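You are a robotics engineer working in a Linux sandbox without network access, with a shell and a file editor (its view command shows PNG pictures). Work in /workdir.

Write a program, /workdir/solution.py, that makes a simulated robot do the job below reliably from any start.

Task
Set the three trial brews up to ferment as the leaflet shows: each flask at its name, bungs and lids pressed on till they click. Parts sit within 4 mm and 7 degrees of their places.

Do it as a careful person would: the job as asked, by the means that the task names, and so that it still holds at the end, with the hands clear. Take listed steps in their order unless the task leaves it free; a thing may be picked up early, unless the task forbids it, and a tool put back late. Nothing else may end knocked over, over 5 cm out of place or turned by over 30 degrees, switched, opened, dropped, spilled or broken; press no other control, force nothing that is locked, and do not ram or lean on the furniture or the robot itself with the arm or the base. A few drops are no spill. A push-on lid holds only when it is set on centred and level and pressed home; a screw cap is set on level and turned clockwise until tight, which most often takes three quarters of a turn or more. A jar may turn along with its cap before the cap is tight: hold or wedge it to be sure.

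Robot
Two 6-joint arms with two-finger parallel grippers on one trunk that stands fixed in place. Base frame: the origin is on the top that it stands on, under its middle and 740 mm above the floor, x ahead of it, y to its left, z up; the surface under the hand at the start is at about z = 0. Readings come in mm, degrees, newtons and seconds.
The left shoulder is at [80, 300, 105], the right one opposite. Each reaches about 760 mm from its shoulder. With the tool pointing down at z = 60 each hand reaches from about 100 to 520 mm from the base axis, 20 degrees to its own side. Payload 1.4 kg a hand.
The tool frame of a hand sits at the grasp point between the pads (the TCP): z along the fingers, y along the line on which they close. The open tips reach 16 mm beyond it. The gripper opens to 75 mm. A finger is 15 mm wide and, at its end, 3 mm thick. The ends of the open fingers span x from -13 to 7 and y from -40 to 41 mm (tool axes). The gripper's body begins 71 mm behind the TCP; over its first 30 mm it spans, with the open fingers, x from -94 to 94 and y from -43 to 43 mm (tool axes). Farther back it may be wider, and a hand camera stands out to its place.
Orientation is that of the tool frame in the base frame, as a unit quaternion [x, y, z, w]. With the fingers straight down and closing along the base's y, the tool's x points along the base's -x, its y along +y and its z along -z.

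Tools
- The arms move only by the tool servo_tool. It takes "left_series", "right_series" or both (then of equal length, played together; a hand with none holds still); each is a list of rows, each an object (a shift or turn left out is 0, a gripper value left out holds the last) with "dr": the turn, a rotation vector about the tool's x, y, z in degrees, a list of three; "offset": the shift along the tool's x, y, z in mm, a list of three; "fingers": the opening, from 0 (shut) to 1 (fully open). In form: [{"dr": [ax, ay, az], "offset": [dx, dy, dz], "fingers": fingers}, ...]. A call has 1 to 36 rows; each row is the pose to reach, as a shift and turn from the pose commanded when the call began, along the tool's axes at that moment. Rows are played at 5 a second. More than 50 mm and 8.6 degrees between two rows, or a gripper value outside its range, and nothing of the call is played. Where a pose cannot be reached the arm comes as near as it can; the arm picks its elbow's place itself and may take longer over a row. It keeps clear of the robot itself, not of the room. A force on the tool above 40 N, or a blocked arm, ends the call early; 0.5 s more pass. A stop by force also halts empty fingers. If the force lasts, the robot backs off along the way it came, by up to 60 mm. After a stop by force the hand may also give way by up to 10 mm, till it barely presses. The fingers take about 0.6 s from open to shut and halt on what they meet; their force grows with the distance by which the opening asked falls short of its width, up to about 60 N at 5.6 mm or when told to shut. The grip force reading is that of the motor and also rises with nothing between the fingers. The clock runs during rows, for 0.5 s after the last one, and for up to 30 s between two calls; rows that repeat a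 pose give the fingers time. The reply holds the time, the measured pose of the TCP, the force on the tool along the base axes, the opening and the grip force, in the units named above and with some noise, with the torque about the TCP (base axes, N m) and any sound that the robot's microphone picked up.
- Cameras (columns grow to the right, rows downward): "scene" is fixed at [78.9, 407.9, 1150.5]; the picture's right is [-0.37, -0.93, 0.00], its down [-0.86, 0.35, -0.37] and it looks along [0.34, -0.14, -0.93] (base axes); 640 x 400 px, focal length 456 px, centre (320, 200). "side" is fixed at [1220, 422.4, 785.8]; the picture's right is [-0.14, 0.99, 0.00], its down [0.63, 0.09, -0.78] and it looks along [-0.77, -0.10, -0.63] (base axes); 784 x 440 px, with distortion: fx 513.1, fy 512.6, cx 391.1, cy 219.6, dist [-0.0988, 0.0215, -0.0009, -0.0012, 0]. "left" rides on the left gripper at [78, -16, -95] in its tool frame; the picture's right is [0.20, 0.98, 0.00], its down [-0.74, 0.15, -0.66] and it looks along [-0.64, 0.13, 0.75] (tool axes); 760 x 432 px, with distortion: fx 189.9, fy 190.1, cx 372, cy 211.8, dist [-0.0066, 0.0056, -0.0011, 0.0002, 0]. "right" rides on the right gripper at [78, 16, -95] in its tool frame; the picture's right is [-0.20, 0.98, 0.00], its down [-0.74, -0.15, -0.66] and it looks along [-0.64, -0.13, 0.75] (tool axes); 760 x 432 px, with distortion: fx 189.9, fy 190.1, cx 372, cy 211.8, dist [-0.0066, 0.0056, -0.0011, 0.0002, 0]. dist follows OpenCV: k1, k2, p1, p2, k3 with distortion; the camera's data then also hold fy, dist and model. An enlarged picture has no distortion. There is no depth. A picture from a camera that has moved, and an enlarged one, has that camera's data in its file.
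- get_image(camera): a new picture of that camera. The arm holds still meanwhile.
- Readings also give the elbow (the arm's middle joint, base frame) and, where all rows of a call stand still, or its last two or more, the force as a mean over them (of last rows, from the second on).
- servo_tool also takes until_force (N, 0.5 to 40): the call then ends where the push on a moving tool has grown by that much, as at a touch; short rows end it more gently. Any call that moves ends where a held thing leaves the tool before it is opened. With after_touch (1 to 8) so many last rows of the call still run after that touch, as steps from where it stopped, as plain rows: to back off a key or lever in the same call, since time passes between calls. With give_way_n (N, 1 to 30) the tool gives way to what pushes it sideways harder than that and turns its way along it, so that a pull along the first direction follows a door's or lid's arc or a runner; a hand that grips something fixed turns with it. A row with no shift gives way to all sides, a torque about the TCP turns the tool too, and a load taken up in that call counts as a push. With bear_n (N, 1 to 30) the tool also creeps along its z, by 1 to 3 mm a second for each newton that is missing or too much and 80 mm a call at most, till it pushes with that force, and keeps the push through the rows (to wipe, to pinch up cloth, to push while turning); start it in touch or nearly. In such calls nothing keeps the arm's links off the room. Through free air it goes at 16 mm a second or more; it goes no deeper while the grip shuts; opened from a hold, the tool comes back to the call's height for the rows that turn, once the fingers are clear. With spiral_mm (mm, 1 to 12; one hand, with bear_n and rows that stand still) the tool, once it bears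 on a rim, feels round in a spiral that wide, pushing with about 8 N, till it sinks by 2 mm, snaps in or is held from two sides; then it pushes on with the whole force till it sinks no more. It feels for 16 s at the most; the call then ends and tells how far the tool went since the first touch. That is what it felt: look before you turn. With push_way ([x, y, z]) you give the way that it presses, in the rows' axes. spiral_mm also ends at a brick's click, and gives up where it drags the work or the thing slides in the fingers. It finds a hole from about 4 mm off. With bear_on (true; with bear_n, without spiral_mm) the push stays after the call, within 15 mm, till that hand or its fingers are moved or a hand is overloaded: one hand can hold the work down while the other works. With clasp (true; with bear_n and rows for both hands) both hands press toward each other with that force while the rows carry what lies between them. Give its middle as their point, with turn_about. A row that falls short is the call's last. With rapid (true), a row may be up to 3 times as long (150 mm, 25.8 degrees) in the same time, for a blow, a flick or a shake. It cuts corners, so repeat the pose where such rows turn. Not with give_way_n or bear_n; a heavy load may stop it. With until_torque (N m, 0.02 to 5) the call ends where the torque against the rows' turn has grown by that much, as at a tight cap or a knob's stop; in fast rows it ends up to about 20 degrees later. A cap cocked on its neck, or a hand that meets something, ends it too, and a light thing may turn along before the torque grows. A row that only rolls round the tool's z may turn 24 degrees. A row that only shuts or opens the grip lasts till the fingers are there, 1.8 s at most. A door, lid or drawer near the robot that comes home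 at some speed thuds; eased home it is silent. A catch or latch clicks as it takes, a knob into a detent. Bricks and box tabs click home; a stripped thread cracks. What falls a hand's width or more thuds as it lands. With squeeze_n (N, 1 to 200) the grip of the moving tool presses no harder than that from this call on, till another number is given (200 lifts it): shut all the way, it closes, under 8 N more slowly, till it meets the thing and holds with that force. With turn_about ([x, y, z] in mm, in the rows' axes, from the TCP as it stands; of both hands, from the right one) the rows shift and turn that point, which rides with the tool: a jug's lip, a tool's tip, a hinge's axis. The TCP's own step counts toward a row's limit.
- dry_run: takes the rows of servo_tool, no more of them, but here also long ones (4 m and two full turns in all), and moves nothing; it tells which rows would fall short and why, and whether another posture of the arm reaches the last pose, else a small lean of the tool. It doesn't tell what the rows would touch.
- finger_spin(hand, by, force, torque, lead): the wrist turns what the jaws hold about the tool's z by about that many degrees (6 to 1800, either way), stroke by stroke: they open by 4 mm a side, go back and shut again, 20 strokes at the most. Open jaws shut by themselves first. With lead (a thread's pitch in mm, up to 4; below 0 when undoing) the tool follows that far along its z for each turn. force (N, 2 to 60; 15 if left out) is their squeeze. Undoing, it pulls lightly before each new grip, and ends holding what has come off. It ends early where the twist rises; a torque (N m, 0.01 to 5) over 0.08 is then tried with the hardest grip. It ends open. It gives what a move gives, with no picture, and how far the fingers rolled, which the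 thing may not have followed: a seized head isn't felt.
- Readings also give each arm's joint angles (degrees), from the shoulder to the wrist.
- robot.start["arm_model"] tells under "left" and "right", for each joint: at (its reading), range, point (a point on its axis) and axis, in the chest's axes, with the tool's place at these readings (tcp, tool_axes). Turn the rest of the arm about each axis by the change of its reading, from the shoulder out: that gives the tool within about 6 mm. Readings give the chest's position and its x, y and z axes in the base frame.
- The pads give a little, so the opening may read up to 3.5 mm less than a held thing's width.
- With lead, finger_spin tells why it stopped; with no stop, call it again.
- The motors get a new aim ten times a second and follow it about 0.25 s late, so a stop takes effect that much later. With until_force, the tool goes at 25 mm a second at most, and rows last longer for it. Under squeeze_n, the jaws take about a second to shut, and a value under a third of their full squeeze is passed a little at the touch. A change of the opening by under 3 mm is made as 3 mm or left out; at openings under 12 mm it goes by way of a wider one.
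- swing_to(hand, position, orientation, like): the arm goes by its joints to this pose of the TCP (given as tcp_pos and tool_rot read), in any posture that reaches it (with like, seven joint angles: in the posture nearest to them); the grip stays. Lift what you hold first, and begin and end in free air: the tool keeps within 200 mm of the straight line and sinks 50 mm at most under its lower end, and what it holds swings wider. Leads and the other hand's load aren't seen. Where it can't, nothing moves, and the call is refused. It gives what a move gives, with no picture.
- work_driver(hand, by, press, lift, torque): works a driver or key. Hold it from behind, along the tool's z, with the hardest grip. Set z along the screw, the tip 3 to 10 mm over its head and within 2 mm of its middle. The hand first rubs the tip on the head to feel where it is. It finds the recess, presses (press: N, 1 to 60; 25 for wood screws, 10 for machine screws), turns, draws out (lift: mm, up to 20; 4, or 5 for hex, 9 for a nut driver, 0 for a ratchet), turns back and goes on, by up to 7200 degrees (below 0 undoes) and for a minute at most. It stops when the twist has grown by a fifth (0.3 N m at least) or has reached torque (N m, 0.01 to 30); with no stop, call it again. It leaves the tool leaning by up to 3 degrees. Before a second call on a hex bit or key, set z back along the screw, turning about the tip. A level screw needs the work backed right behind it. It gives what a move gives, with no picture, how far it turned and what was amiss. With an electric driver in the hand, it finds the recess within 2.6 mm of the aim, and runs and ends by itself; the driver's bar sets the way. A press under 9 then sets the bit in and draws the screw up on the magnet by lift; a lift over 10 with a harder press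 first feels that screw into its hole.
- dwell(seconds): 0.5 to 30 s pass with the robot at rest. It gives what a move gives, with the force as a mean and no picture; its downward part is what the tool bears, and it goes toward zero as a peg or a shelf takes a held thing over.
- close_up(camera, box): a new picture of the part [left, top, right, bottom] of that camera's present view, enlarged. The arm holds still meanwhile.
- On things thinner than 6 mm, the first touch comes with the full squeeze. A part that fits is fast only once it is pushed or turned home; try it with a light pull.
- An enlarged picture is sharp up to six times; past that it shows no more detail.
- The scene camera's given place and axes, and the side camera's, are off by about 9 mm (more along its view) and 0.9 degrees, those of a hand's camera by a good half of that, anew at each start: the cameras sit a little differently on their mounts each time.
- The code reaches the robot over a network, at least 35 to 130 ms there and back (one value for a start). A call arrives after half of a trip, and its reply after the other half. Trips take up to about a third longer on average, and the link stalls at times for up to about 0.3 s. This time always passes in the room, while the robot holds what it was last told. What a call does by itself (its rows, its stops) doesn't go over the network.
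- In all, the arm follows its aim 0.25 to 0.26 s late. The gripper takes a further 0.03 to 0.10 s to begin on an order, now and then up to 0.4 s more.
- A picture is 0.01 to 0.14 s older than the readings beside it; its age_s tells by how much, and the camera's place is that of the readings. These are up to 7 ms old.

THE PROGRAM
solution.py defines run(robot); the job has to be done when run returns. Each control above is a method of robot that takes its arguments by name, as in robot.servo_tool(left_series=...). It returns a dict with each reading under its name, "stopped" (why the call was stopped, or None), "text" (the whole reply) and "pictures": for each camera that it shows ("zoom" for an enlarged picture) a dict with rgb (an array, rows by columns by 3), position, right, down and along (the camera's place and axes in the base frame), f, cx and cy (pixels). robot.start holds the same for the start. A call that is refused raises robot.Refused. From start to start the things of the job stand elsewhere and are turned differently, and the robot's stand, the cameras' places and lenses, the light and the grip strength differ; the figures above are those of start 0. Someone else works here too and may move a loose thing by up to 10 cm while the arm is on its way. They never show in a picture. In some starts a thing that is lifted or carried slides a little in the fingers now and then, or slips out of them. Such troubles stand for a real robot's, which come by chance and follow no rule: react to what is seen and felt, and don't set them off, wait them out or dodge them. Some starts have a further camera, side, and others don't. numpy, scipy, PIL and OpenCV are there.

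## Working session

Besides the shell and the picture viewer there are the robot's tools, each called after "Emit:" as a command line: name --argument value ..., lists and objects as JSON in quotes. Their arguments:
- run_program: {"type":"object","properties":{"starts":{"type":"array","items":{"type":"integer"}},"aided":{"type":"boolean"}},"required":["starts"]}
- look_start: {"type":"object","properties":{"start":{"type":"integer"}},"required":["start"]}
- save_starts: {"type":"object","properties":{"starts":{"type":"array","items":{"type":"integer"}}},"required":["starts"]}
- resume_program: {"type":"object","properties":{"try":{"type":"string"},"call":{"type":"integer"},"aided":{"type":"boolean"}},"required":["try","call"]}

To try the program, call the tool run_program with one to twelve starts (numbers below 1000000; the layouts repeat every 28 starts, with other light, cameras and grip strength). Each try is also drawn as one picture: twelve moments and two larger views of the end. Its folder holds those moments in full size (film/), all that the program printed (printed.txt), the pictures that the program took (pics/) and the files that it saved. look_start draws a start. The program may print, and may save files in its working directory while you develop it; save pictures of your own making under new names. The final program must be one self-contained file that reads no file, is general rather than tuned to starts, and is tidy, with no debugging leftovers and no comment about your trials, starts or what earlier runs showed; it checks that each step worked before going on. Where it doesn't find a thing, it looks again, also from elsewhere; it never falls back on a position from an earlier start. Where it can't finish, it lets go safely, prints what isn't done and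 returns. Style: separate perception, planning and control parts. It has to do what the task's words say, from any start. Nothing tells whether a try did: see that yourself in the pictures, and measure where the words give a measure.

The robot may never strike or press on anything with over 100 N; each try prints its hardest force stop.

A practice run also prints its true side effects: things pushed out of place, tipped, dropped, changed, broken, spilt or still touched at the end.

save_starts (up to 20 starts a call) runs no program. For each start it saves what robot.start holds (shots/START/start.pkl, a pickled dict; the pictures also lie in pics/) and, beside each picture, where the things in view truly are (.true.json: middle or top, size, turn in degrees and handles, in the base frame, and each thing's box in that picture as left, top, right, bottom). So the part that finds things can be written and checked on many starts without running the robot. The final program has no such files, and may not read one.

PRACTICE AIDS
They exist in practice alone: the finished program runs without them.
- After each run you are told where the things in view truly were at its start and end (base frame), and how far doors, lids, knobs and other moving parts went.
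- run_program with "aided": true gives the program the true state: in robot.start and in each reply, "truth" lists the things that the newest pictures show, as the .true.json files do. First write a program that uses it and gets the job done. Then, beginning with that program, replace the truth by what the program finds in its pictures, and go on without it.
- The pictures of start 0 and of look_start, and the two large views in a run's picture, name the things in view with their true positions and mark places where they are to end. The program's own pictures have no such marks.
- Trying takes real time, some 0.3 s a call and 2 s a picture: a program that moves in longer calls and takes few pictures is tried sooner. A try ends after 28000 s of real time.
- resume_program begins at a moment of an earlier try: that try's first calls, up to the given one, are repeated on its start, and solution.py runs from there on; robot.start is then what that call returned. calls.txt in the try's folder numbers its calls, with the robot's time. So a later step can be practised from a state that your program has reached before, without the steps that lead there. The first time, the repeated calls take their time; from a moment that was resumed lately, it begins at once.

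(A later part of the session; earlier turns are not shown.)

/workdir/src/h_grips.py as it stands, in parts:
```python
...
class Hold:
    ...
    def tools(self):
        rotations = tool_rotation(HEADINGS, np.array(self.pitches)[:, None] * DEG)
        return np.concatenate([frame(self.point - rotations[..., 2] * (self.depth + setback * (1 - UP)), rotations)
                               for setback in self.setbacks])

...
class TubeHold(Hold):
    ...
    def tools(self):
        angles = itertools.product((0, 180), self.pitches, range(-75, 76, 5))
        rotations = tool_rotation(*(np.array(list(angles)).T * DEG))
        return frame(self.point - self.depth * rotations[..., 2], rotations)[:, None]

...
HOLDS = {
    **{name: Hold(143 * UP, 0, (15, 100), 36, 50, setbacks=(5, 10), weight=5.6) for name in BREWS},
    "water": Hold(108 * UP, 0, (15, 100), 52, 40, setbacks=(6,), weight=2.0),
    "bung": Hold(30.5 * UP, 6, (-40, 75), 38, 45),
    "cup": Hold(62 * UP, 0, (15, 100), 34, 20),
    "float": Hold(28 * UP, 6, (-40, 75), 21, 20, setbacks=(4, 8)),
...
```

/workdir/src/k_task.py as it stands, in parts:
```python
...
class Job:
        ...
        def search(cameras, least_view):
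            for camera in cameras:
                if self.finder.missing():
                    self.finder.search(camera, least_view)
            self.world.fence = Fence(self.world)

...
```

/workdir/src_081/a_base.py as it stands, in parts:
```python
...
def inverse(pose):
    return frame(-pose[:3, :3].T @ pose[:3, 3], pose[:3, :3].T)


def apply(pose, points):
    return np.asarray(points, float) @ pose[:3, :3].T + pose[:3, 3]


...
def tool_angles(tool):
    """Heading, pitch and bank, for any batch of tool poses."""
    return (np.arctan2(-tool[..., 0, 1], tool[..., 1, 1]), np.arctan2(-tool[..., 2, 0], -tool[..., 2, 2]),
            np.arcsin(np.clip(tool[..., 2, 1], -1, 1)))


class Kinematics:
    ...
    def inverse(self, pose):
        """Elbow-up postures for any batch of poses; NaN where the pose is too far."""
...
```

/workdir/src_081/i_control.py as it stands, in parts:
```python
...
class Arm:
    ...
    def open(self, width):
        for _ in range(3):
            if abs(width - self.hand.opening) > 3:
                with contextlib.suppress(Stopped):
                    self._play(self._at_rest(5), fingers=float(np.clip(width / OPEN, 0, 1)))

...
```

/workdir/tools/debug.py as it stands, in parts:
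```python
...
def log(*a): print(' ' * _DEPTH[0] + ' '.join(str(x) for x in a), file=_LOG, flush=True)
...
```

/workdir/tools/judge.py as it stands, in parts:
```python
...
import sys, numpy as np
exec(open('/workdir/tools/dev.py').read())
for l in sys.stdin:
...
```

View /tmp/a.png

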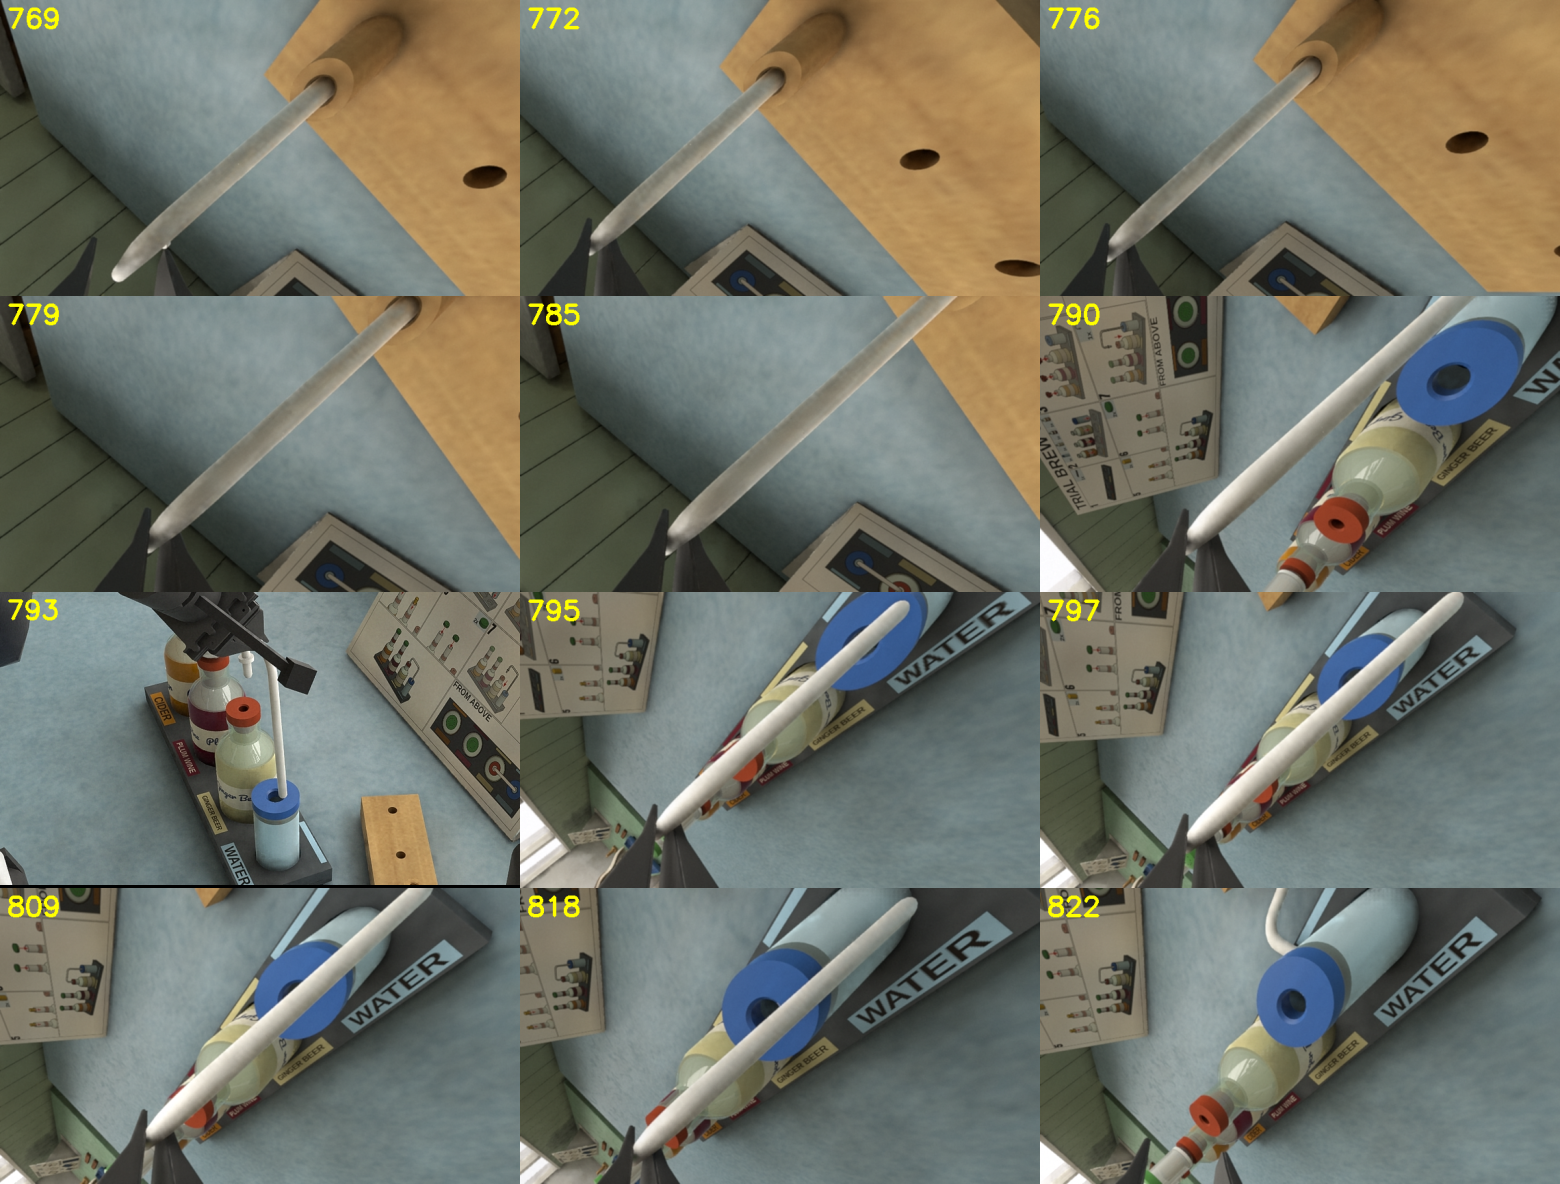

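```bash
cd /workdir; sed -n 211,244p src/b_shapes.py; grep -n "def tool_rotation" -A16 src/a_base.py; cat > /tmp/s.py <<'E'
exec(open('tools/dev.py').read())
import re
T=HOLDS['tube'].tools()[:,0]; O=np.array([inverse(t)[:3,3] for t in T])
for f in sorted(glob.glob('runs/07[7-9]*/log.txt')+glob.glob('runs/08*/log.txt')):
    s=open(f).read()
    if 'place tube' not in s: continue
    s=s[s.index('place tube'):]
    m=re.search(r'(left|right) tube [\d/]+ at \[([^\]]*)\] tilt [\d.]+ w',s)
    if not m: continue
    o=np.array(m[2].split(),float); k=np.linalg.norm(O-o,axis=1).argmin(); cam=apply(T[k],np.array([78,-16 if m[1]=='left' else 16,-95.]))
    q=[int(x) for x in re.findall(r'(?:left|right) .*tube (?:NO )?(\d+)/\d+ off',s)]
    a=np.degrees(tool_angles(T[k])).round()
    print(f[5:-8].ljust(13),m[1][0],re.search(r'chose .*?\) ([\d.]+)',s)[1],a,cam.round(),'q',int(np.median(q)),min(q),'slid',s.count('slid True'),s.count('slid False'),'low',s.count('_lower'),'F',s.count('FAIL'))
E
python3 /tmp/s.py
```

```text
class Pipe:
    """A pipe bent into an upside-down U in the x-z plane, with its long leg on the z axis."""

    def __init__(self, radius, span, top, bend, short_end):
        self.sizes = np.array([radius, span, top, bend, short_end], float)

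    def centre_line(self):
        _, span, top, bend, short_end = self.sizes
        arc = np.linspace(0, np.pi / 2, 6)
        line = [(0, z) for z in np.linspace(3, top - bend - 4, 30)]
        line += [(bend - bend * np.cos(a), top - bend + bend * np.sin(a)) for a in arc]
        line += [(x, top) for x in np.linspace(bend + 4, span - bend - 4, 14)]
        line += [(span - bend + bend * np.sin(a), top - bend + bend * np.cos(a)) for a in arc]
        line += [(span, z) for z in np.linspace(top - bend - 3, short_end + 2, 7)]
        return np.insert(np.array(line), 1, 0, axis=1)

    def outline(self, eye):
        line = self.centre_line()
        tangents = unit(np.gradient(line, axis=0))
        across = np.cross(tangents, unit(eye - line))
        seen = np.linalg.norm(across, axis=1) > 0.35
        return Outline.join([Outline(line + s * self.sizes[0] * unit(across), tangents, -s * unit(across),
                                     MATERIAL_INDEX["white"], ANY, seen) for s in (-1, 1)])


class Stroke:
    """A line that is an edge from wherever it is seen."""

    def __init__(self, corners, inward, material):
        self.corners, self.inward, self.material = np.array(corners, float), inward, MATERIAL_INDEX[material]

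    def outline(self, eye):
        return Outline.join([Outline(a + np.linspace(0.12, 0.88, 9)[:, None] * (b - a), unit(b - a), self.inward,
                                     self.material, ANY, True) for a, b in itertools.pairwise(self.corners)])
128:def tool_rotation(heading, pitch, bank=0.0):
129-    """A tool that leans from straight down by pitch towards heading, its closing line off level by bank."""
130-    return turn(2, heading) @ turn(0, bank) @ turn(1, -np.asarray(pitch)) @ TOOL_DOWN
131-
132-
133-def tool_angles(tool):
134-    """Heading, pitch and bank, for any batch of tool poses."""
135-    return (np.arctan2(-tool[..., 0, 1], tool[..., 1, 1]), np.arctan2(-tool[..., 2, 0], -tool[..., 2, 2]),
136-            np.arcsin(np.clip(tool[..., 2, 1], -1, 1)))
137-
138-
139-class Kinematics:
140-    """One arm. Joints are counted from the posture with the upper arm up and the tool down."""
141-
142-    AXES = (2, 1, 1, 1, 0, 2)
143-    LINKS = np.array([[20, 0, 105], [0, 0, 264], [245, 0, 60], [0, 0, -74], [0, 0, 0], [-44, 0, -166.3]])
144-    MASSES = ((1, (0, 0, 132), 1.47), (2, (122, 0, 54), 0.98), (3, (0, 0, -50), 0.47),
077_start101  l 0.82 [ -0.  50. -20.] [-81. -14. 170.] q 66 62 slid 0 0 low 1 F 0
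077_start103  l 0.91 [ -0.  20. -45.] [-62.  36. 219.] q 77 74 slid 0 0 low 1 F 0
077_start105  l 0.77 [ -0.  40. -35.] [-78.   2. 191.] q 51 23 slid 1 0 low 1 F 0
077_start110  l 0.95 [180.  60. -40.] [170.  24. 157.] q 79 75 slid 0 0 low 1 F 0
077_start113  r 0.64 [-0. 60. 70.] [-80.  22. 170.] q 73 65 slid 0 0 low 1 F 0
077_start27   l 0.91 [ -0.  45. -10.] [-80. -13. 178.] q 57 55 slid 0 0 low 1 F 0
077_start55   l 0.91 [ -0.  45. -10.] [-80. -13. 178.] q 71 66 slid 0 0 low 1 F 0
077_start89   l 0.75 [ -0.  30. -50.] [-72.  26. 203.] q 77 71 slid 0 0 low 1 F 0
077_start95   l 0.47 [180.  -0.  65.] [123.  96. 188.] q 68 64 slid 0 0 low 1 F 0
077_start99   l 0.65 [ -0.  45. -65.] [-80.   7. 182.] q 63 60 slid 0 0 low 1 F 0
083_start132  l 0.81 [ -0.  25. -50.] [-68.  33. 210.] q 73 43 slid 0 1 low 1 F 0
083_start134  l 0.83 [ -0.  35. -40.] [-76.  11. 199.] q 68 65 slid 0 0 low 1 F 0
083_start138  l 0.96 [180.  60. -40.] [170.  24. 157.] q 76 75 slid 0 0 low 1 F 1
083_start140  l 0.81 [ -0.  25. -60.] [-68.  41. 203.] q 76 71 slid 0 0 low 1 F 0
083_start143  l 0.92 [ -0.  30. -40.] [-72.  18. 207.] q 71 64 slid 0 0 low 1 F 0
083_start158  l 0.78 [ -0.  45. -30.] [-80.  -6. 182.] q 63 60 slid 0 0 low 1 F 0
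083_start159  l 0.92 [ -0.  20. -45.] [-62.  36. 219.] q 73 70 slid 0 0 low 1 F 0
083_start166  l 0.95 [ -0.  25. -35.] [-68.  19. 217.] q 73 65 slid 0 0 low 1 F 0
083_start171  l 0.91 [ -0.  30. -40.] [-72.  18. 207.] q 73 69 slid 0 0 low 1 F 0
083_start187  l 0.91 [ -0.  20. -45.] [-62.  36. 219.] q 78 74 slid 0 0 low 1 F 0
084_start200  l 0.83 [ -0.  45. -25.] [-80.  -8. 181.] q 66 62 slid 0 0 low 1 F 0
084_start201  l 0.76 [ -0.  30. -50.] [-72.  26. 203.] q 73 70 slid 0 0 low 1 F 0
084_start202  l 0.7 [ -0.  35. -60.] [-76.  23. 193.] q 76 70 slid 0 0 low 1 F 0
084_start203  l 0.89 [ -0.  30. -45.] [-72.  22. 205.] q 76 73 slid 0 0 low 1 F 0
084_start204  l 0.82 [ -0.  45. -25.] [-80.  -8. 181.] q 56 53 slid 0 0 low 1 F 0
084_start205  l 0.88 [ -0.  40. -40.] [-78.   4. 191.] q 55 49 slid 1 3 low 1 F 0
084_start206  l 0.85 [ -0.  40. -45.] [-78.   7. 190.] q 66 56 slid 0 0 low 1 F 0
084_start207  l 0.47 [180.  -0.  65.] [123.  96. 188.] q 75 66 slid 0 0 low 1 F 0
084_start208  l 0.87 [ -0.  20. -50.] [-62.  41. 216.] q 76 73 slid 0 0 low 1 F 0
084_start209  l 0.69 [ -0.  40. -55.] [-78.  12. 189.] q 75 67 slid 0 0 low 1 F 0
084_start210  l 0.94 [ -0.  25. -40.] [-68.  24. 215.] q 68 65 slid 0 0 low 1 F 0
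084_start211  l 0.66 [ -0.  45. -65.] [-80.   7. 182.] q 63 53 slid 0 0 low 1 F 0
085_start212  l 0.86 [ -0.  30. -45.] [-72.  22. 205.] q 81 77 slid 0 0 low 1 F 0
085_start213  l 0.82 [ -0.  50. -20.] [-81. -14. 170.] q 64 57 slid 0 0 low 1 F 1
085_start214  l 0.78 [ -0.  45. -30.] [-80.  -6. 182.] q 50 22 slid 3 14 low 5 F 3
085_start215  l 0.91 [ -0.  20. -45.] [-62.  36. 219.] q 80 78 slid 0 0 low 1 F 0
085_start216  l 0.81 [ -0.  30. -40.] [-72.  18. 207.] q 73 66 slid 0 0 low 1 F 0
085_start217  l 0.76 [ -0.  40. -40.] [-78.   4. 191.] q 51 33 slid 3 1 low 1 F 10
085_start218  l 0.83 [ -0.  35. -40.] [-76.  11. 199.] q 60 56 slid 0 0 low 1 F 0
085_start219  l 0.69 [ -0.  25. -70.] [-68.  48. 195.] q 73 69 slid 0 0 low 1 F 0
085_start220  l 0.86 [ -0.  35. -50.] [-76.  18. 197.] q 75 67 slid 0 0 low 1 F 0
085_start221  l 0.82 [ -0.  35. -45.] [-76.  14. 198.] q 63 58 slid 0 0 low 1 F 0
085_start222  l 0.95 [ -0.  20. -40.] [-62.  30. 222.] q 68 65 slid 0 0 low 1 F 0
085_start223  l 0.92 [ -0.  45. -10.] [-80. -13. 178.] q 68 60 slid 0 0 low 1 F 0
```

```bash
cd /workdir; F() { cut -c1-140 runs/085_start$1/log.txt | grep -v "round\| miss \| bear "; }; echo == 223; F 223 | awk '/\[85[0-9] t.*place/,/\[9[0-2][0-9] t.*place/' | head -64; echo == 213; F 213 | grep -B9 -A22 -m1 FAIL
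```

```text
== 223
== 213
  [192] left plum 51/51 at [822.1 345.3  -0.2] tilt 0.1
  [194] left plum 47/47 at [822.1 346.   -0.3] tilt 0.1
  [196] left plum 51/51 at [822.  346.3  -0.3] tilt 0.1
  [197] shut 36.6 51.6
  [198] left plum 51/52 at [140.8   0.4 -13.2] tilt 0.1 w 36.6
  [203] left plum 51/52 at [140.9  -0.1 -13.3] tilt 1.6 w 36.4
  [208] left plum 50/49 at [140.9  -0.2 -13.3] tilt 1.5 w 36.4
 [208 t195] put L on stand
  leaving -1.0 h37/p100
  FAIL put the plum can't be set down as it is held
 [208 t195] recover the plum can't be set down as it is held
 [208 t195] put L on stand
  leaving -1.0 h37/p100
  FAIL put the plum can't be set down as it is held
 [208 t195] recover the plum can't be set down as it is held
 [208 t195] put L on stand
  leaving -1.0 h37/p100
  FAIL put the plum can't be set down as it is held
[208 t195] recover the plum can't be set down as it is held
leaving -1.0 h180/p100
leaving -1.0 h180/p100
leaving -1.0 h180/p100
leaving 0.1 h22/p100
[208 t195] put L on bench
 leaving 0.1 h22/p100
 slid False 27 50 25 26 43 27 22 38 33 22 23 27
 [222] left plum 35/49 off [ 57.1 -55.6  49.8] tilt [ 1.9 -0. ] w 36.4
 [228] scene plum 74/74 off [-4.2 -0.8 27.5] tilt [1.  0.1] w 36.4
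 [229] side plum 66/65 off [-4.1 -0.9 28.2] tilt [0.9 0.1] w 36.4
 [230] left plum 49/50 off [-4.2 -1.  28.1] tilt [1. 0.] w 36.4
 [235] left plum 50/49 off [-2.6  0.2  9. ] tilt [ 1.  -0.1] w 36.4
 [240] left plum 48/45 off [-0.7 -0.1  9.8] tilt [0.3 0.1] w 36.4
```

```bash
cd /workdir; F() { cut -c1-170 runs/085_start$1/log.txt | grep -v "round\| miss \| bear "; }; echo == 215; F 215 | grep -B8 -A36 -m1 FAIL; echo == 214;  F 214 | grep -B6 -A8 -m1 FAIL; echo == 219;  F 219 | grep -B16 -A20 -m1 FAIL
```

```text
== 215
 float seen True
== checkpoint 610 placed 10 real 1231 wait 1147
[610 t643] place float:ci
 chose None 0.46 [149.1 281. ]
 [610 t643] park R 1.22
 [610 t643] take L float h31/p-30 on bench
  [616] left float 97/97 at [148.9 280.8   0.3] tilt 0.0
  [619] left float NO 81/92 at [148.9 280.8   0.3] tilt 0.0
  FAIL take the float isn't where it was
[619 t657] recover the float isn't where it was
 [620 t660] find float
  [622] fit float [756. 215.] (0.15, 70)
  [623] fit float [862. 121.] (0.17, 71)
  again scene float False [148.9 280.8]
  again right float False [148.9 280.8]
  [625] left float 97/97 at [148.4 281.    0.5] tilt 0.0
[625 t660] place float:ci
 chose None 0.43 [148.4 281. ]
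 [625 t660] park R 1.22
 [625 t660] take L float h31/p-30 on bench
  [630] left float 97/97 at [148.5 280.8   0.5] tilt 0.0
  [633] left float NO 80/92 at [148.5 280.8   0.5] tilt 0.0
  FAIL take the float isn't where it was
[633 t668] recover the float isn't where it was
 [634 t671] find float
  [636] fit float [757. 214.] (0.15, 71)
  [637] fit float [862. 121.] (0.17, 71)
  again scene float False [148.5 280.8]
  again right float False [148.5 280.8]
  [639] left float 97/97 at [148.4 281.1   0.6] tilt 0.1
[639 t671] place float:ci
 chose None 0.31 [148.4 281.1]
 [639 t671] park R 1.22
 [639 t671] take L float h39/p-30 on bench
  [644] left float 97/97 at [148.7 280.7   0.6] tilt 0.1
  [647] left float NO 85/93 at [148.7 280.7   0.6] tilt 0.1
  FAIL take the float isn't where it was
[647 t687] recover the float isn't where it was
 [648 t690] find float
  [650] fit float [756. 215.] (0.15, 70)
  [651] fit float [862. 121.] (0.16, 71)
  again scene float False [148.7 280.7]
  again right float False [148.7 280.7]
  [653] left float 97/98 at [148.3 281.    0.7] tilt 0.2
[653 t690] place float:ci
== 214
 chose None 0.53 [ 31.3 132.2]
 [697 t856] park L 1.22
 [698 t863] take R lid h116/p25 on bench
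  [705] right lid 77/77 at [ 31.9 132.7  -0.4] tilt 0.1
  !! 707 ["right hand out of reach, approached as far as the arm can: row 5 (row 5: the arm would meet the robot's body; short by 4.0 mm and 0.0 degrees)"]
  lead from 6.0 to 18.0 [ 0.8  1.8  0.7 -1.2  0.5 -0.8] planned [0. 0. 0. 0. 0. 0.] F [1.0, -0.1, 1.6]
  FAIL come_in out of reach, approached as far as the arm can: row 5 (row 5: the arm would meet the robot's body; short by 4.0 mm and 0.0 degrees)
[707 t880] recover out of reach, approached as far as the arm can: row 5 (row 5: the arm would meet the robot's body; short by 4.0 mm and 0.0 degrees)
[709 t883] place lid:ci
 chose None 0.28 [ 31.9 132.7]
 [709 t883] park R 1.22
 [711 t896] take L lid h-49/p-15 on bench
  [717] left lid 83/83 at [ 32.3 132.6  -0.4] tilt 0.1
  [720] left lid 80/80 at [ 32.3 132.6  -0.4] tilt 0.1
  [721] shut 40.3 30.4
== 219
   [639] left cup 58/64, lid 73/74 off [-4.3  0.1 13.7] tilt [ 0.2 -0.1] w 40.5
   [641] left cup 67/70, lid 77/76 off [-0.7  0.2  3.9] tilt [1.9 0.2] w 40.5
   [642] press 6.3 [412.2 243.  250.4] F [-2.7, -0.3, 5.0]
   [643] left cup 67/68, lid 77/78 off [-0.8  0.1  3.8] tilt [3.1 0.4] w 40.5
  [643 t738] _fasten L on cup 
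   [644] press 8.4 [413.4 242.  250.3] F [-2.1, 0.3, 6.0]
   [645] left cup 65/66, lid 78/78 off [-0.7  0.   4. ] tilt [4.4 0.4] w 40.5
   [646] press 14.7 [413.8 242.6 250.5] F [-1.9, -0.5, 11.9]
   [647] left cup 63/67, lid 76/76 off [-0.9  0.1  4. ] tilt [5.1 0.7] w 40.5
   !! 648 ['heard: snap']
   [648] press 19.9 [414.1 241.5 250.1] F [-2.0, -0.3, 14.4]
   [649] left cup 63/66, lid 75/76 off [-1.2 -0.1  3.4] tilt [5.8 0.7] w 40.5
  [649 t745] _let_go L on cup h-7/p34
 [651 t749] confirm L lid on cup
  [653] left cup 39/48, lid 62/62 at [-5.7 -3.5 78.9] tilt 0.6
  [654] side cup 52/48, lid 75/77 at [-6.  -6.2 77.6] tilt 1.4
  FAIL confirm the lid doesn't sit as it should
[654 t751] recover the lid doesn't sit as it should
[654 t751] place lid:ci
 chose ('lid', 'cider') 0.5 [ 111.3 -196.2]
 [654 t751] park R 1.22
 [654 t751] take L lid h-135/p40 on cup
  [660] left lid 81/82 at [ 110.8 -196.7   -1.1] tilt 0.1
  [663] left lid 61/62 at [ 110.8 -196.5   -1.1] tilt 0.2
  [665] left lid 58/57 at [ 110.8 -196.5   -1.1] tilt 0.2
  [666] shut 40.8 34.7
  [667] left lid 60/60 at [ 9.4  0.8 15.4] tilt 0.9 w 40.8
  [669] left lid 71/71 at [ 9.4  0.8 15.4] tilt 0.3 w 40.8
 [669 t772] put L on cup
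  leaving 0.97 h4/p39
  [673] left lid 67/66 off [ 22.9 -66.7  35.1] tilt [1.1 0.5] w 40.8
  [676] side cup 87/86, lid 88/88 off [-0.8  1.  26.9] tilt [0.6 0.4] w 40.8
  [677] left cup 82/82, lid 69/69 off [-0.8  1.  26.9] tilt [0.7 0.4] w 40.8
  [679] left cup 78/78, lid 66/66 off [ 0.   2.2 20.6] tilt [0.7 0.1] w 40.8
  [681] left cup 79/79, lid 69/69 off [ 1.7 -0.7 14.7] tilt [0.5 0.3] w 40.8
  [681 t787] _lower L on cup h4/p39
   [683] left cup 68/66, lid 69/69 off [2.  0.  7.7] tilt [ 0.2 -0.1] w 40.8
```

```bash
cd /workdir; cut -c1-150 runs/085_start215/log.txt | awk '/\[610 t/,/\[620 t/'; cut -c1-150 runs/085_start215/log.txt | grep -v round | awk '/\[653 t.*place/,/\[672/' | head -20;  cut -c1-140 runs/085_start223/log.txt | grep -v "round\| bear " | grep -B22 -A40 -m1 "FAIL put there"; sed -n 60,227p src/d_world.py
```

```text
[610 t643] place float:ci
 chose None 0.46 [149.1 281. ]
 [610 t643] park R 1.22
 [610 t643] take L float h31/p-30 on bench
  [611] round scene st ho tu pl gi 
  [613] round left gi wa fl 
  [615] round left fl 
  [616] left float 97/97 at [148.9 280.8   0.3] tilt 0.0
  [617] glide miss [-1.1  0.8  0.1] z 47.5
  [618] come_in miss [-1.   0.2 -0.1] z 33.4
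  [619] left float NO 81/92 at [148.9 280.8   0.3] tilt 0.0
  FAIL take the float isn't where it was
[619 t657] recover the float isn't where it was
 [620] glide miss [-0.9  0.4 -1.6] z 71.9
 [620 t660] find float
[653 t690] place float:ci
 chose None 0.23 [148.3 281. ]
 [653 t690] park R 1.22
 [653 t690] take L float h46/p-35 on bench
  [658] left float 97/97 at [148.7 280.5   0.7] tilt 0.2
  [659] glide miss [-0.5  1.1 -0.3] z 46.4
  [660] come_in miss [-0.9  1.3  0. ] z 33.6
  [661] left float 93/95 at [148.6 280.5   0.7] tilt 0.4
  [662] shut 19.1 16.2
  [663] left float 96/96 at [-13.7   0.3  29.7] tilt 0.2 w 19.1
  [664] glide miss [-1.  1. -2.] z 60.9
  [665] left float 97/97 at [-13.7   0.4  29.7] tilt 0.3 w 19.1
 [665 t710] put L on bench
  leaving 0.48 h120/p-35
  [669] left float 97/97 off [-60.7  33.2  31.1] tilt [-0.  -0.8] w 19.1
  [672] scene float 96/- off [ 1.2  1.2 32.3] tilt [-0.1 -0.4] w 19.1
   !! 855 ['heard: snap']
   [855] press 19.9 [466.8  86.4 248.2] F [1.2, 0.8, 15.3]
   [856] left cup 89/89, lid 83/84 off [ 2.3  0.3 -0.6] tilt [ 0.1 -0.4] w 40.8
  [856 t958] _let_go L on cup h-27/p39
 [858 t962] confirm L lid on cup
  [859] glide miss [ 0.8 -2.  -0. ] z 282.9
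  [860] left cup 74/74, lid 86/85 at [ 0.1  3.  74.5] tilt 0.6
== checkpoint 860 placed 12 real 1834 wait 1706
[860 t965] place lid:ci
 chose None 0.52 [-17.6 203.3]
 [860 t965] park R 1.22
 [860 t965] take L lid h168/p-20 on holder
  [866] left lid 85/85 at [-17.6 203.5  -0.5] tilt 0.0
  [867] glide miss [ 0.7 -0.1  0.4] z 35.1
  [868] come_in miss [ 0.7 -1.2  1. ] z 20.6
  [869] left lid 80/80 at [-17.6 203.5  -0.6] tilt 0.0
  [870] shut 40.3 30.3
  [871] left lid 82/82 at [-6.2  0.4 20. ] tilt 0.3 w 40.3
  [872] glide miss [ 0.1 -2.  -1.3] z 49.1
  [873] left lid 90/90 at [-6.3  0.4 20.1] tilt 0.4 w 40.3
 [873 t989] put L on holder
  leaving 0.53 h46/p-20
  FAIL put there is no free way for the arm
 [874 t989] recover there is no free way for the arm
 [874 t989] put L on holder
  leaving 0.53 h46/p-20
  FAIL put there is no free way for the arm
 [875 t989] recover there is no free way for the arm
 [875 t989] put L on holder
  leaving 0.53 h46/p-20
  FAIL put there is no free way for the arm
[876 t989] recover there is no free way for the arm
leaving 0.56 h75/p-20
[876 t989] put L on bench
 leaving 0.56 h75/p-20
 FAIL put there is no free way for the arm
[877 t989] recover there is no free way for the arm
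leaving 0.56 h75/p-20
[877 t989] put L on bench
 leaving 0.56 h75/p-20
 FAIL put there is no free way for the arm
[878 t989] recover there is no free way for the arm
leaving 0.56 h75/p-20
[878 t989] put L on bench
 leaving 0.56 h75/p-20
 FAIL put there is no free way for the arm
[879 t989] recover there is no free way for the arm
leaving 0.56 h75/p-20
[879 t989] put L on bench
 leaving 0.56 h75/p-20
 FAIL put there is no free way for the arm
[880 t989] recover there is no free way for the arm
leaving 0.56 h75/p-20
[880 t989] put L on bench
 leaving 0.56 h75/p-20
 FAIL put there is no free way for the arm
[881 t989] recover there is no free way for the arm
leaving 0.56 h75/p-20
[881 t989] put L on bench
 leaving 0.56 h75/p-20
 FAIL put there is no free way for the arm
[882 t989] recover there is no free way for the arm
leaving 0.56 h75/p-20


class Hand:
    """Where a tool truly is. The arm's foot is a little off, and each joint departs from its reading
    by an offset, by flex and play that follow the motor's torque, and by a wobble."""

    DOUBT = np.array([[0.1, 1, 1, 3, 1.5, 1.5], [0.02, 0.02, 0.02, 0.3, 0.5, 0.5], [0.15, 0.12, 0.12, 0.25, 0.15, 0.15],
                      [0.06, 0.04, 0.04, 0.08, 0.1, 0.1]]) * DEG
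    USUAL = np.array([[0] * 6, [-0.02, -0.02, -0.02, -0.3, -0.5, -0.5], [-0.14, -0.14, -0.14, -0.1, -0.05, -0.05],
                      [0] * 6]) * DEG
    shape = None

    def __init__(self, side):
        self.side, self.kinematics = side, Kinematics(side)
        self.foot = Body("foot", frame(self.kinematics.base))
        self.errors = self.USUAL.copy()
        self.read, self.command = np.zeros(6), np.zeros(6)
        self.opening, self.home = OPEN, self.kinematics.base          # home: where the tool was at the start
        self.block = None

    def causes(self, read, lag):
        stiffness = self.kinematics.STIFFNESS
        torque = stiffness * lag - self.kinematics.gravity_torque(read)
        return np.array([np.ones(6), torque, np.tanh(torque / (0.1 * DEG * stiffness)), np.ones(6)])

    def departure(self, read, lag):
        """The true joint angles less the read ones, with the motors aiming lag ahead."""
        return (self.causes(read, lag) * self.errors).sum(0)

    @property
    def misplacement(self):
        return self.foot.pose @ frame(-self.kinematics.base)

    @property
    def posture(self):
        return self.read + self.departure(self.read, self.command - self.read)

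    @property
    def pose(self):
        return self.misplacement @ self.kinematics.forward(self.posture)

    def posture_for(self, poses):
        return self.kinematics.inverse(inverse(self.misplacement) @ poses)

    def room(self, postures):
        """How far the joints are from their limits, truly and as read."""
        return np.minimum(self.kinematics.room(postures), self.kinematics.room(postures - self.errors[0]))

    def balls(self, postures):
        balls = link_balls(self.kinematics, postures)
        balls[..., :3] = apply(self.misplacement, balls[..., :3])
        return balls

    def jacobian(self, size):
        posture = self.posture
        tool = self.kinematics.forward(posture)
        own_axes = np.kron(np.eye(2), tool[:3, :3].T) @ self.kinematics.jacobian(posture)
        out = adjoint(inverse(tool) @ frame(self.kinematics.base)) @ self.foot.jacobian(size)
        out[:, self.block] = np.hstack([own_axes * cause for cause in self.causes(self.read, self.command - self.read)])
        return out

    def correct(self, step):
        self.errors += step.reshape(self.errors.shape)


class World:
    """A Kalman filter over all bodies and hands."""

    def __init__(self):
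        self.covariance = np.zeros((0, 0))
        self.members, self.things = [], []
        self.fence = None
        self.berth = 0.0          # a further margin that the robot wants round itself
        self.daring = 0.0         # from 0 to 1: how far the usual margins are given up
        self.hands = {side: self.add(Hand(side), Hand.DOUBT.ravel()) for side in ("left", "right")}
        for hand in self.hands.values():
            self.add(hand.foot, spread((12, 12, 6), (1, 1, 1.5)))

    def add(self, member, sigmas):
        size = len(self.covariance)
        member.block = slice(size, size + len(sigmas))
        self.covariance = np.pad(self.covariance, (0, len(sigmas)))
        self.members.append(member)
        self.loosen(member, sigmas)
        return member

    def all(self, *kinds):
        return [thing for thing in self.things if thing.kind in kinds]

    def one(self, kind):
        return self.all(kind)[0]

    def carried(self, hand):
        return next((thing for thing in self.things if thing.parent is hand), None)

    def loosen(self, member, sigmas):
        self.covariance[member.block, member.block] += np.diag(np.square(sigmas))

    def shake(self, hand):
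        """The joints may have settled otherwise in their play."""
        self.loosen(hand, np.r_[np.zeros(18), np.full(6, 0.15 * DEG)])

    def reset(self, body, local, parent, sigmas):
        """Forgets where a body was."""
        body.local, body.parent = local, parent
        self.covariance[body.block, :] = self.covariance[:, body.block] = 0
        self.loosen(body, sigmas)

    def relation(self, body, reference):
        """The body's pose in the axes of reference, and how the filter's errors move it."""
        size = len(self.covariance)
        if reference is None:
            return body.pose, body.jacobian(size)
        pose = inverse(reference.pose) @ body.pose
        return pose, body.jacobian(size) - adjoint(inverse(pose)) @ reference.jacobian(size)

    def doubt(self, body, reference):
        """The covariance of the body's pose relative to reference, in the body's axes."""
        jacobian = self.relation(body, reference)[1]
        return jacobian @ self.covariance @ jacobian.T

    def attach(self, body, parent):
        """From now on the body moves with parent."""
        change = np.eye(len(self.covariance))
        body.local, change[body.block] = self.relation(body, parent)
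        body.parent = parent
        self.covariance = change @ self.covariance @ change.T

    def set_posture(self, hand, read):
        """Takes a new reading; the wobble is forgotten as far as the joints have moved."""
        travel = np.abs(read - hand.read)
        keep = np.exp(-(travel + 0.3 * travel.max()) / (5 * DEG))
        rows = np.arange(hand.block.stop - 6, hand.block.stop)
        hand.read = read
        hand.errors[-1] *= keep
        self.covariance[rows, :] *= keep[:, None]
        self.covariance[:, rows] *= keep
        self.covariance[rows, rows] += (1 - keep ** 2) * Hand.DOUBT[-1] ** 2

    def observe(self, body, reference, pose, information, twist=np.zeros(6), limit=np.inf):
        """Takes in that the body lies at pose (moved by twist) in the axes of reference.

        Refuses, and gives False, if that is more than limit standard deviations from what is known.
        """
        values, vectors = np.linalg.eigh((information + information.T) / 2)
        whiten = (vectors * np.sqrt(np.maximum(values, 0))).T
        total = np.zeros(len(self.covariance))
        for turn_number in range(3):
            believed, jacobian = self.relation(body, reference)
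            miss = whiten @ (twist - frame_to_twist(inverse(pose) @ believed))
            effect = whiten @ jacobian
            weight = np.linalg.inv(effect @ self.covariance @ effect.T + np.eye(6))
            if turn_number == 0 and miss @ weight @ miss > limit ** 2:
                return False
            gain = self.covariance @ effect.T @ weight
            step = gain @ (miss + effect @ total) - total
            total += step
            for member in self.members:
                member.correct(step[member.block])
        self.covariance -= gain @ effect @ self.covariance
        self.covariance = (self.covariance + self.covariance.T) / 2
        return True

    def settle(self, thing, seat):
        """Takes in that a thing sits on a seat."""
        place = seat.pose if seat.base is None else inverse(seat.base.pose) @ seat.pose
        sigmas = spread((seat.play, seat.play, 0.3), (0.4, 0.4, 60))
        self.observe(thing, seat.base, upright(place[:3, 3], yaw_of(thing.local)), np.diag(sigmas ** -2))
```

```bash
cd /workdir; wc -l src/*; cat tools/build.sh; ls runs | tail -30
```

```text
   226 src/a_base.py
   412 src/b_shapes.py
   197 src/c_edges.py
   229 src/d_world.py
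   253 src/e_eyes.py
   272 src/f_find.py
   222 src/g_plan.py
   317 src/h_grips.py
   201 src/i_control.py
   373 src/j_handle.py
   209 src/k_task.py
  2911 total
#!/bin/bash
# build.sh final | build.sh STOP [RESUME [extra.py]]
cd /workdir
cat src/[a-y]_*.py > solution.py
if [ "$1" != final ]; then
  printf '\nSTOP=%s; RESUME="%s"; EXTRA=None\n' "${1:-None}" "$2" >> solution.py
  cat tools/debug.py $3 >> solution.py
fi
python3 -m py_compile solution.py
083_start150
083_start158
083_start159
083_start166
083_start171
083_start187
084_start200
084_start201
084_start202
084_start203
084_start204
084_start205
084_start206
084_start207
084_start208
084_start209
084_start210
084_start211
085_start212
085_start213
085_start214
085_start215
085_start216
085_start217
085_start218
085_start219
085_start220
085_start221
085_start222
085_start223
```

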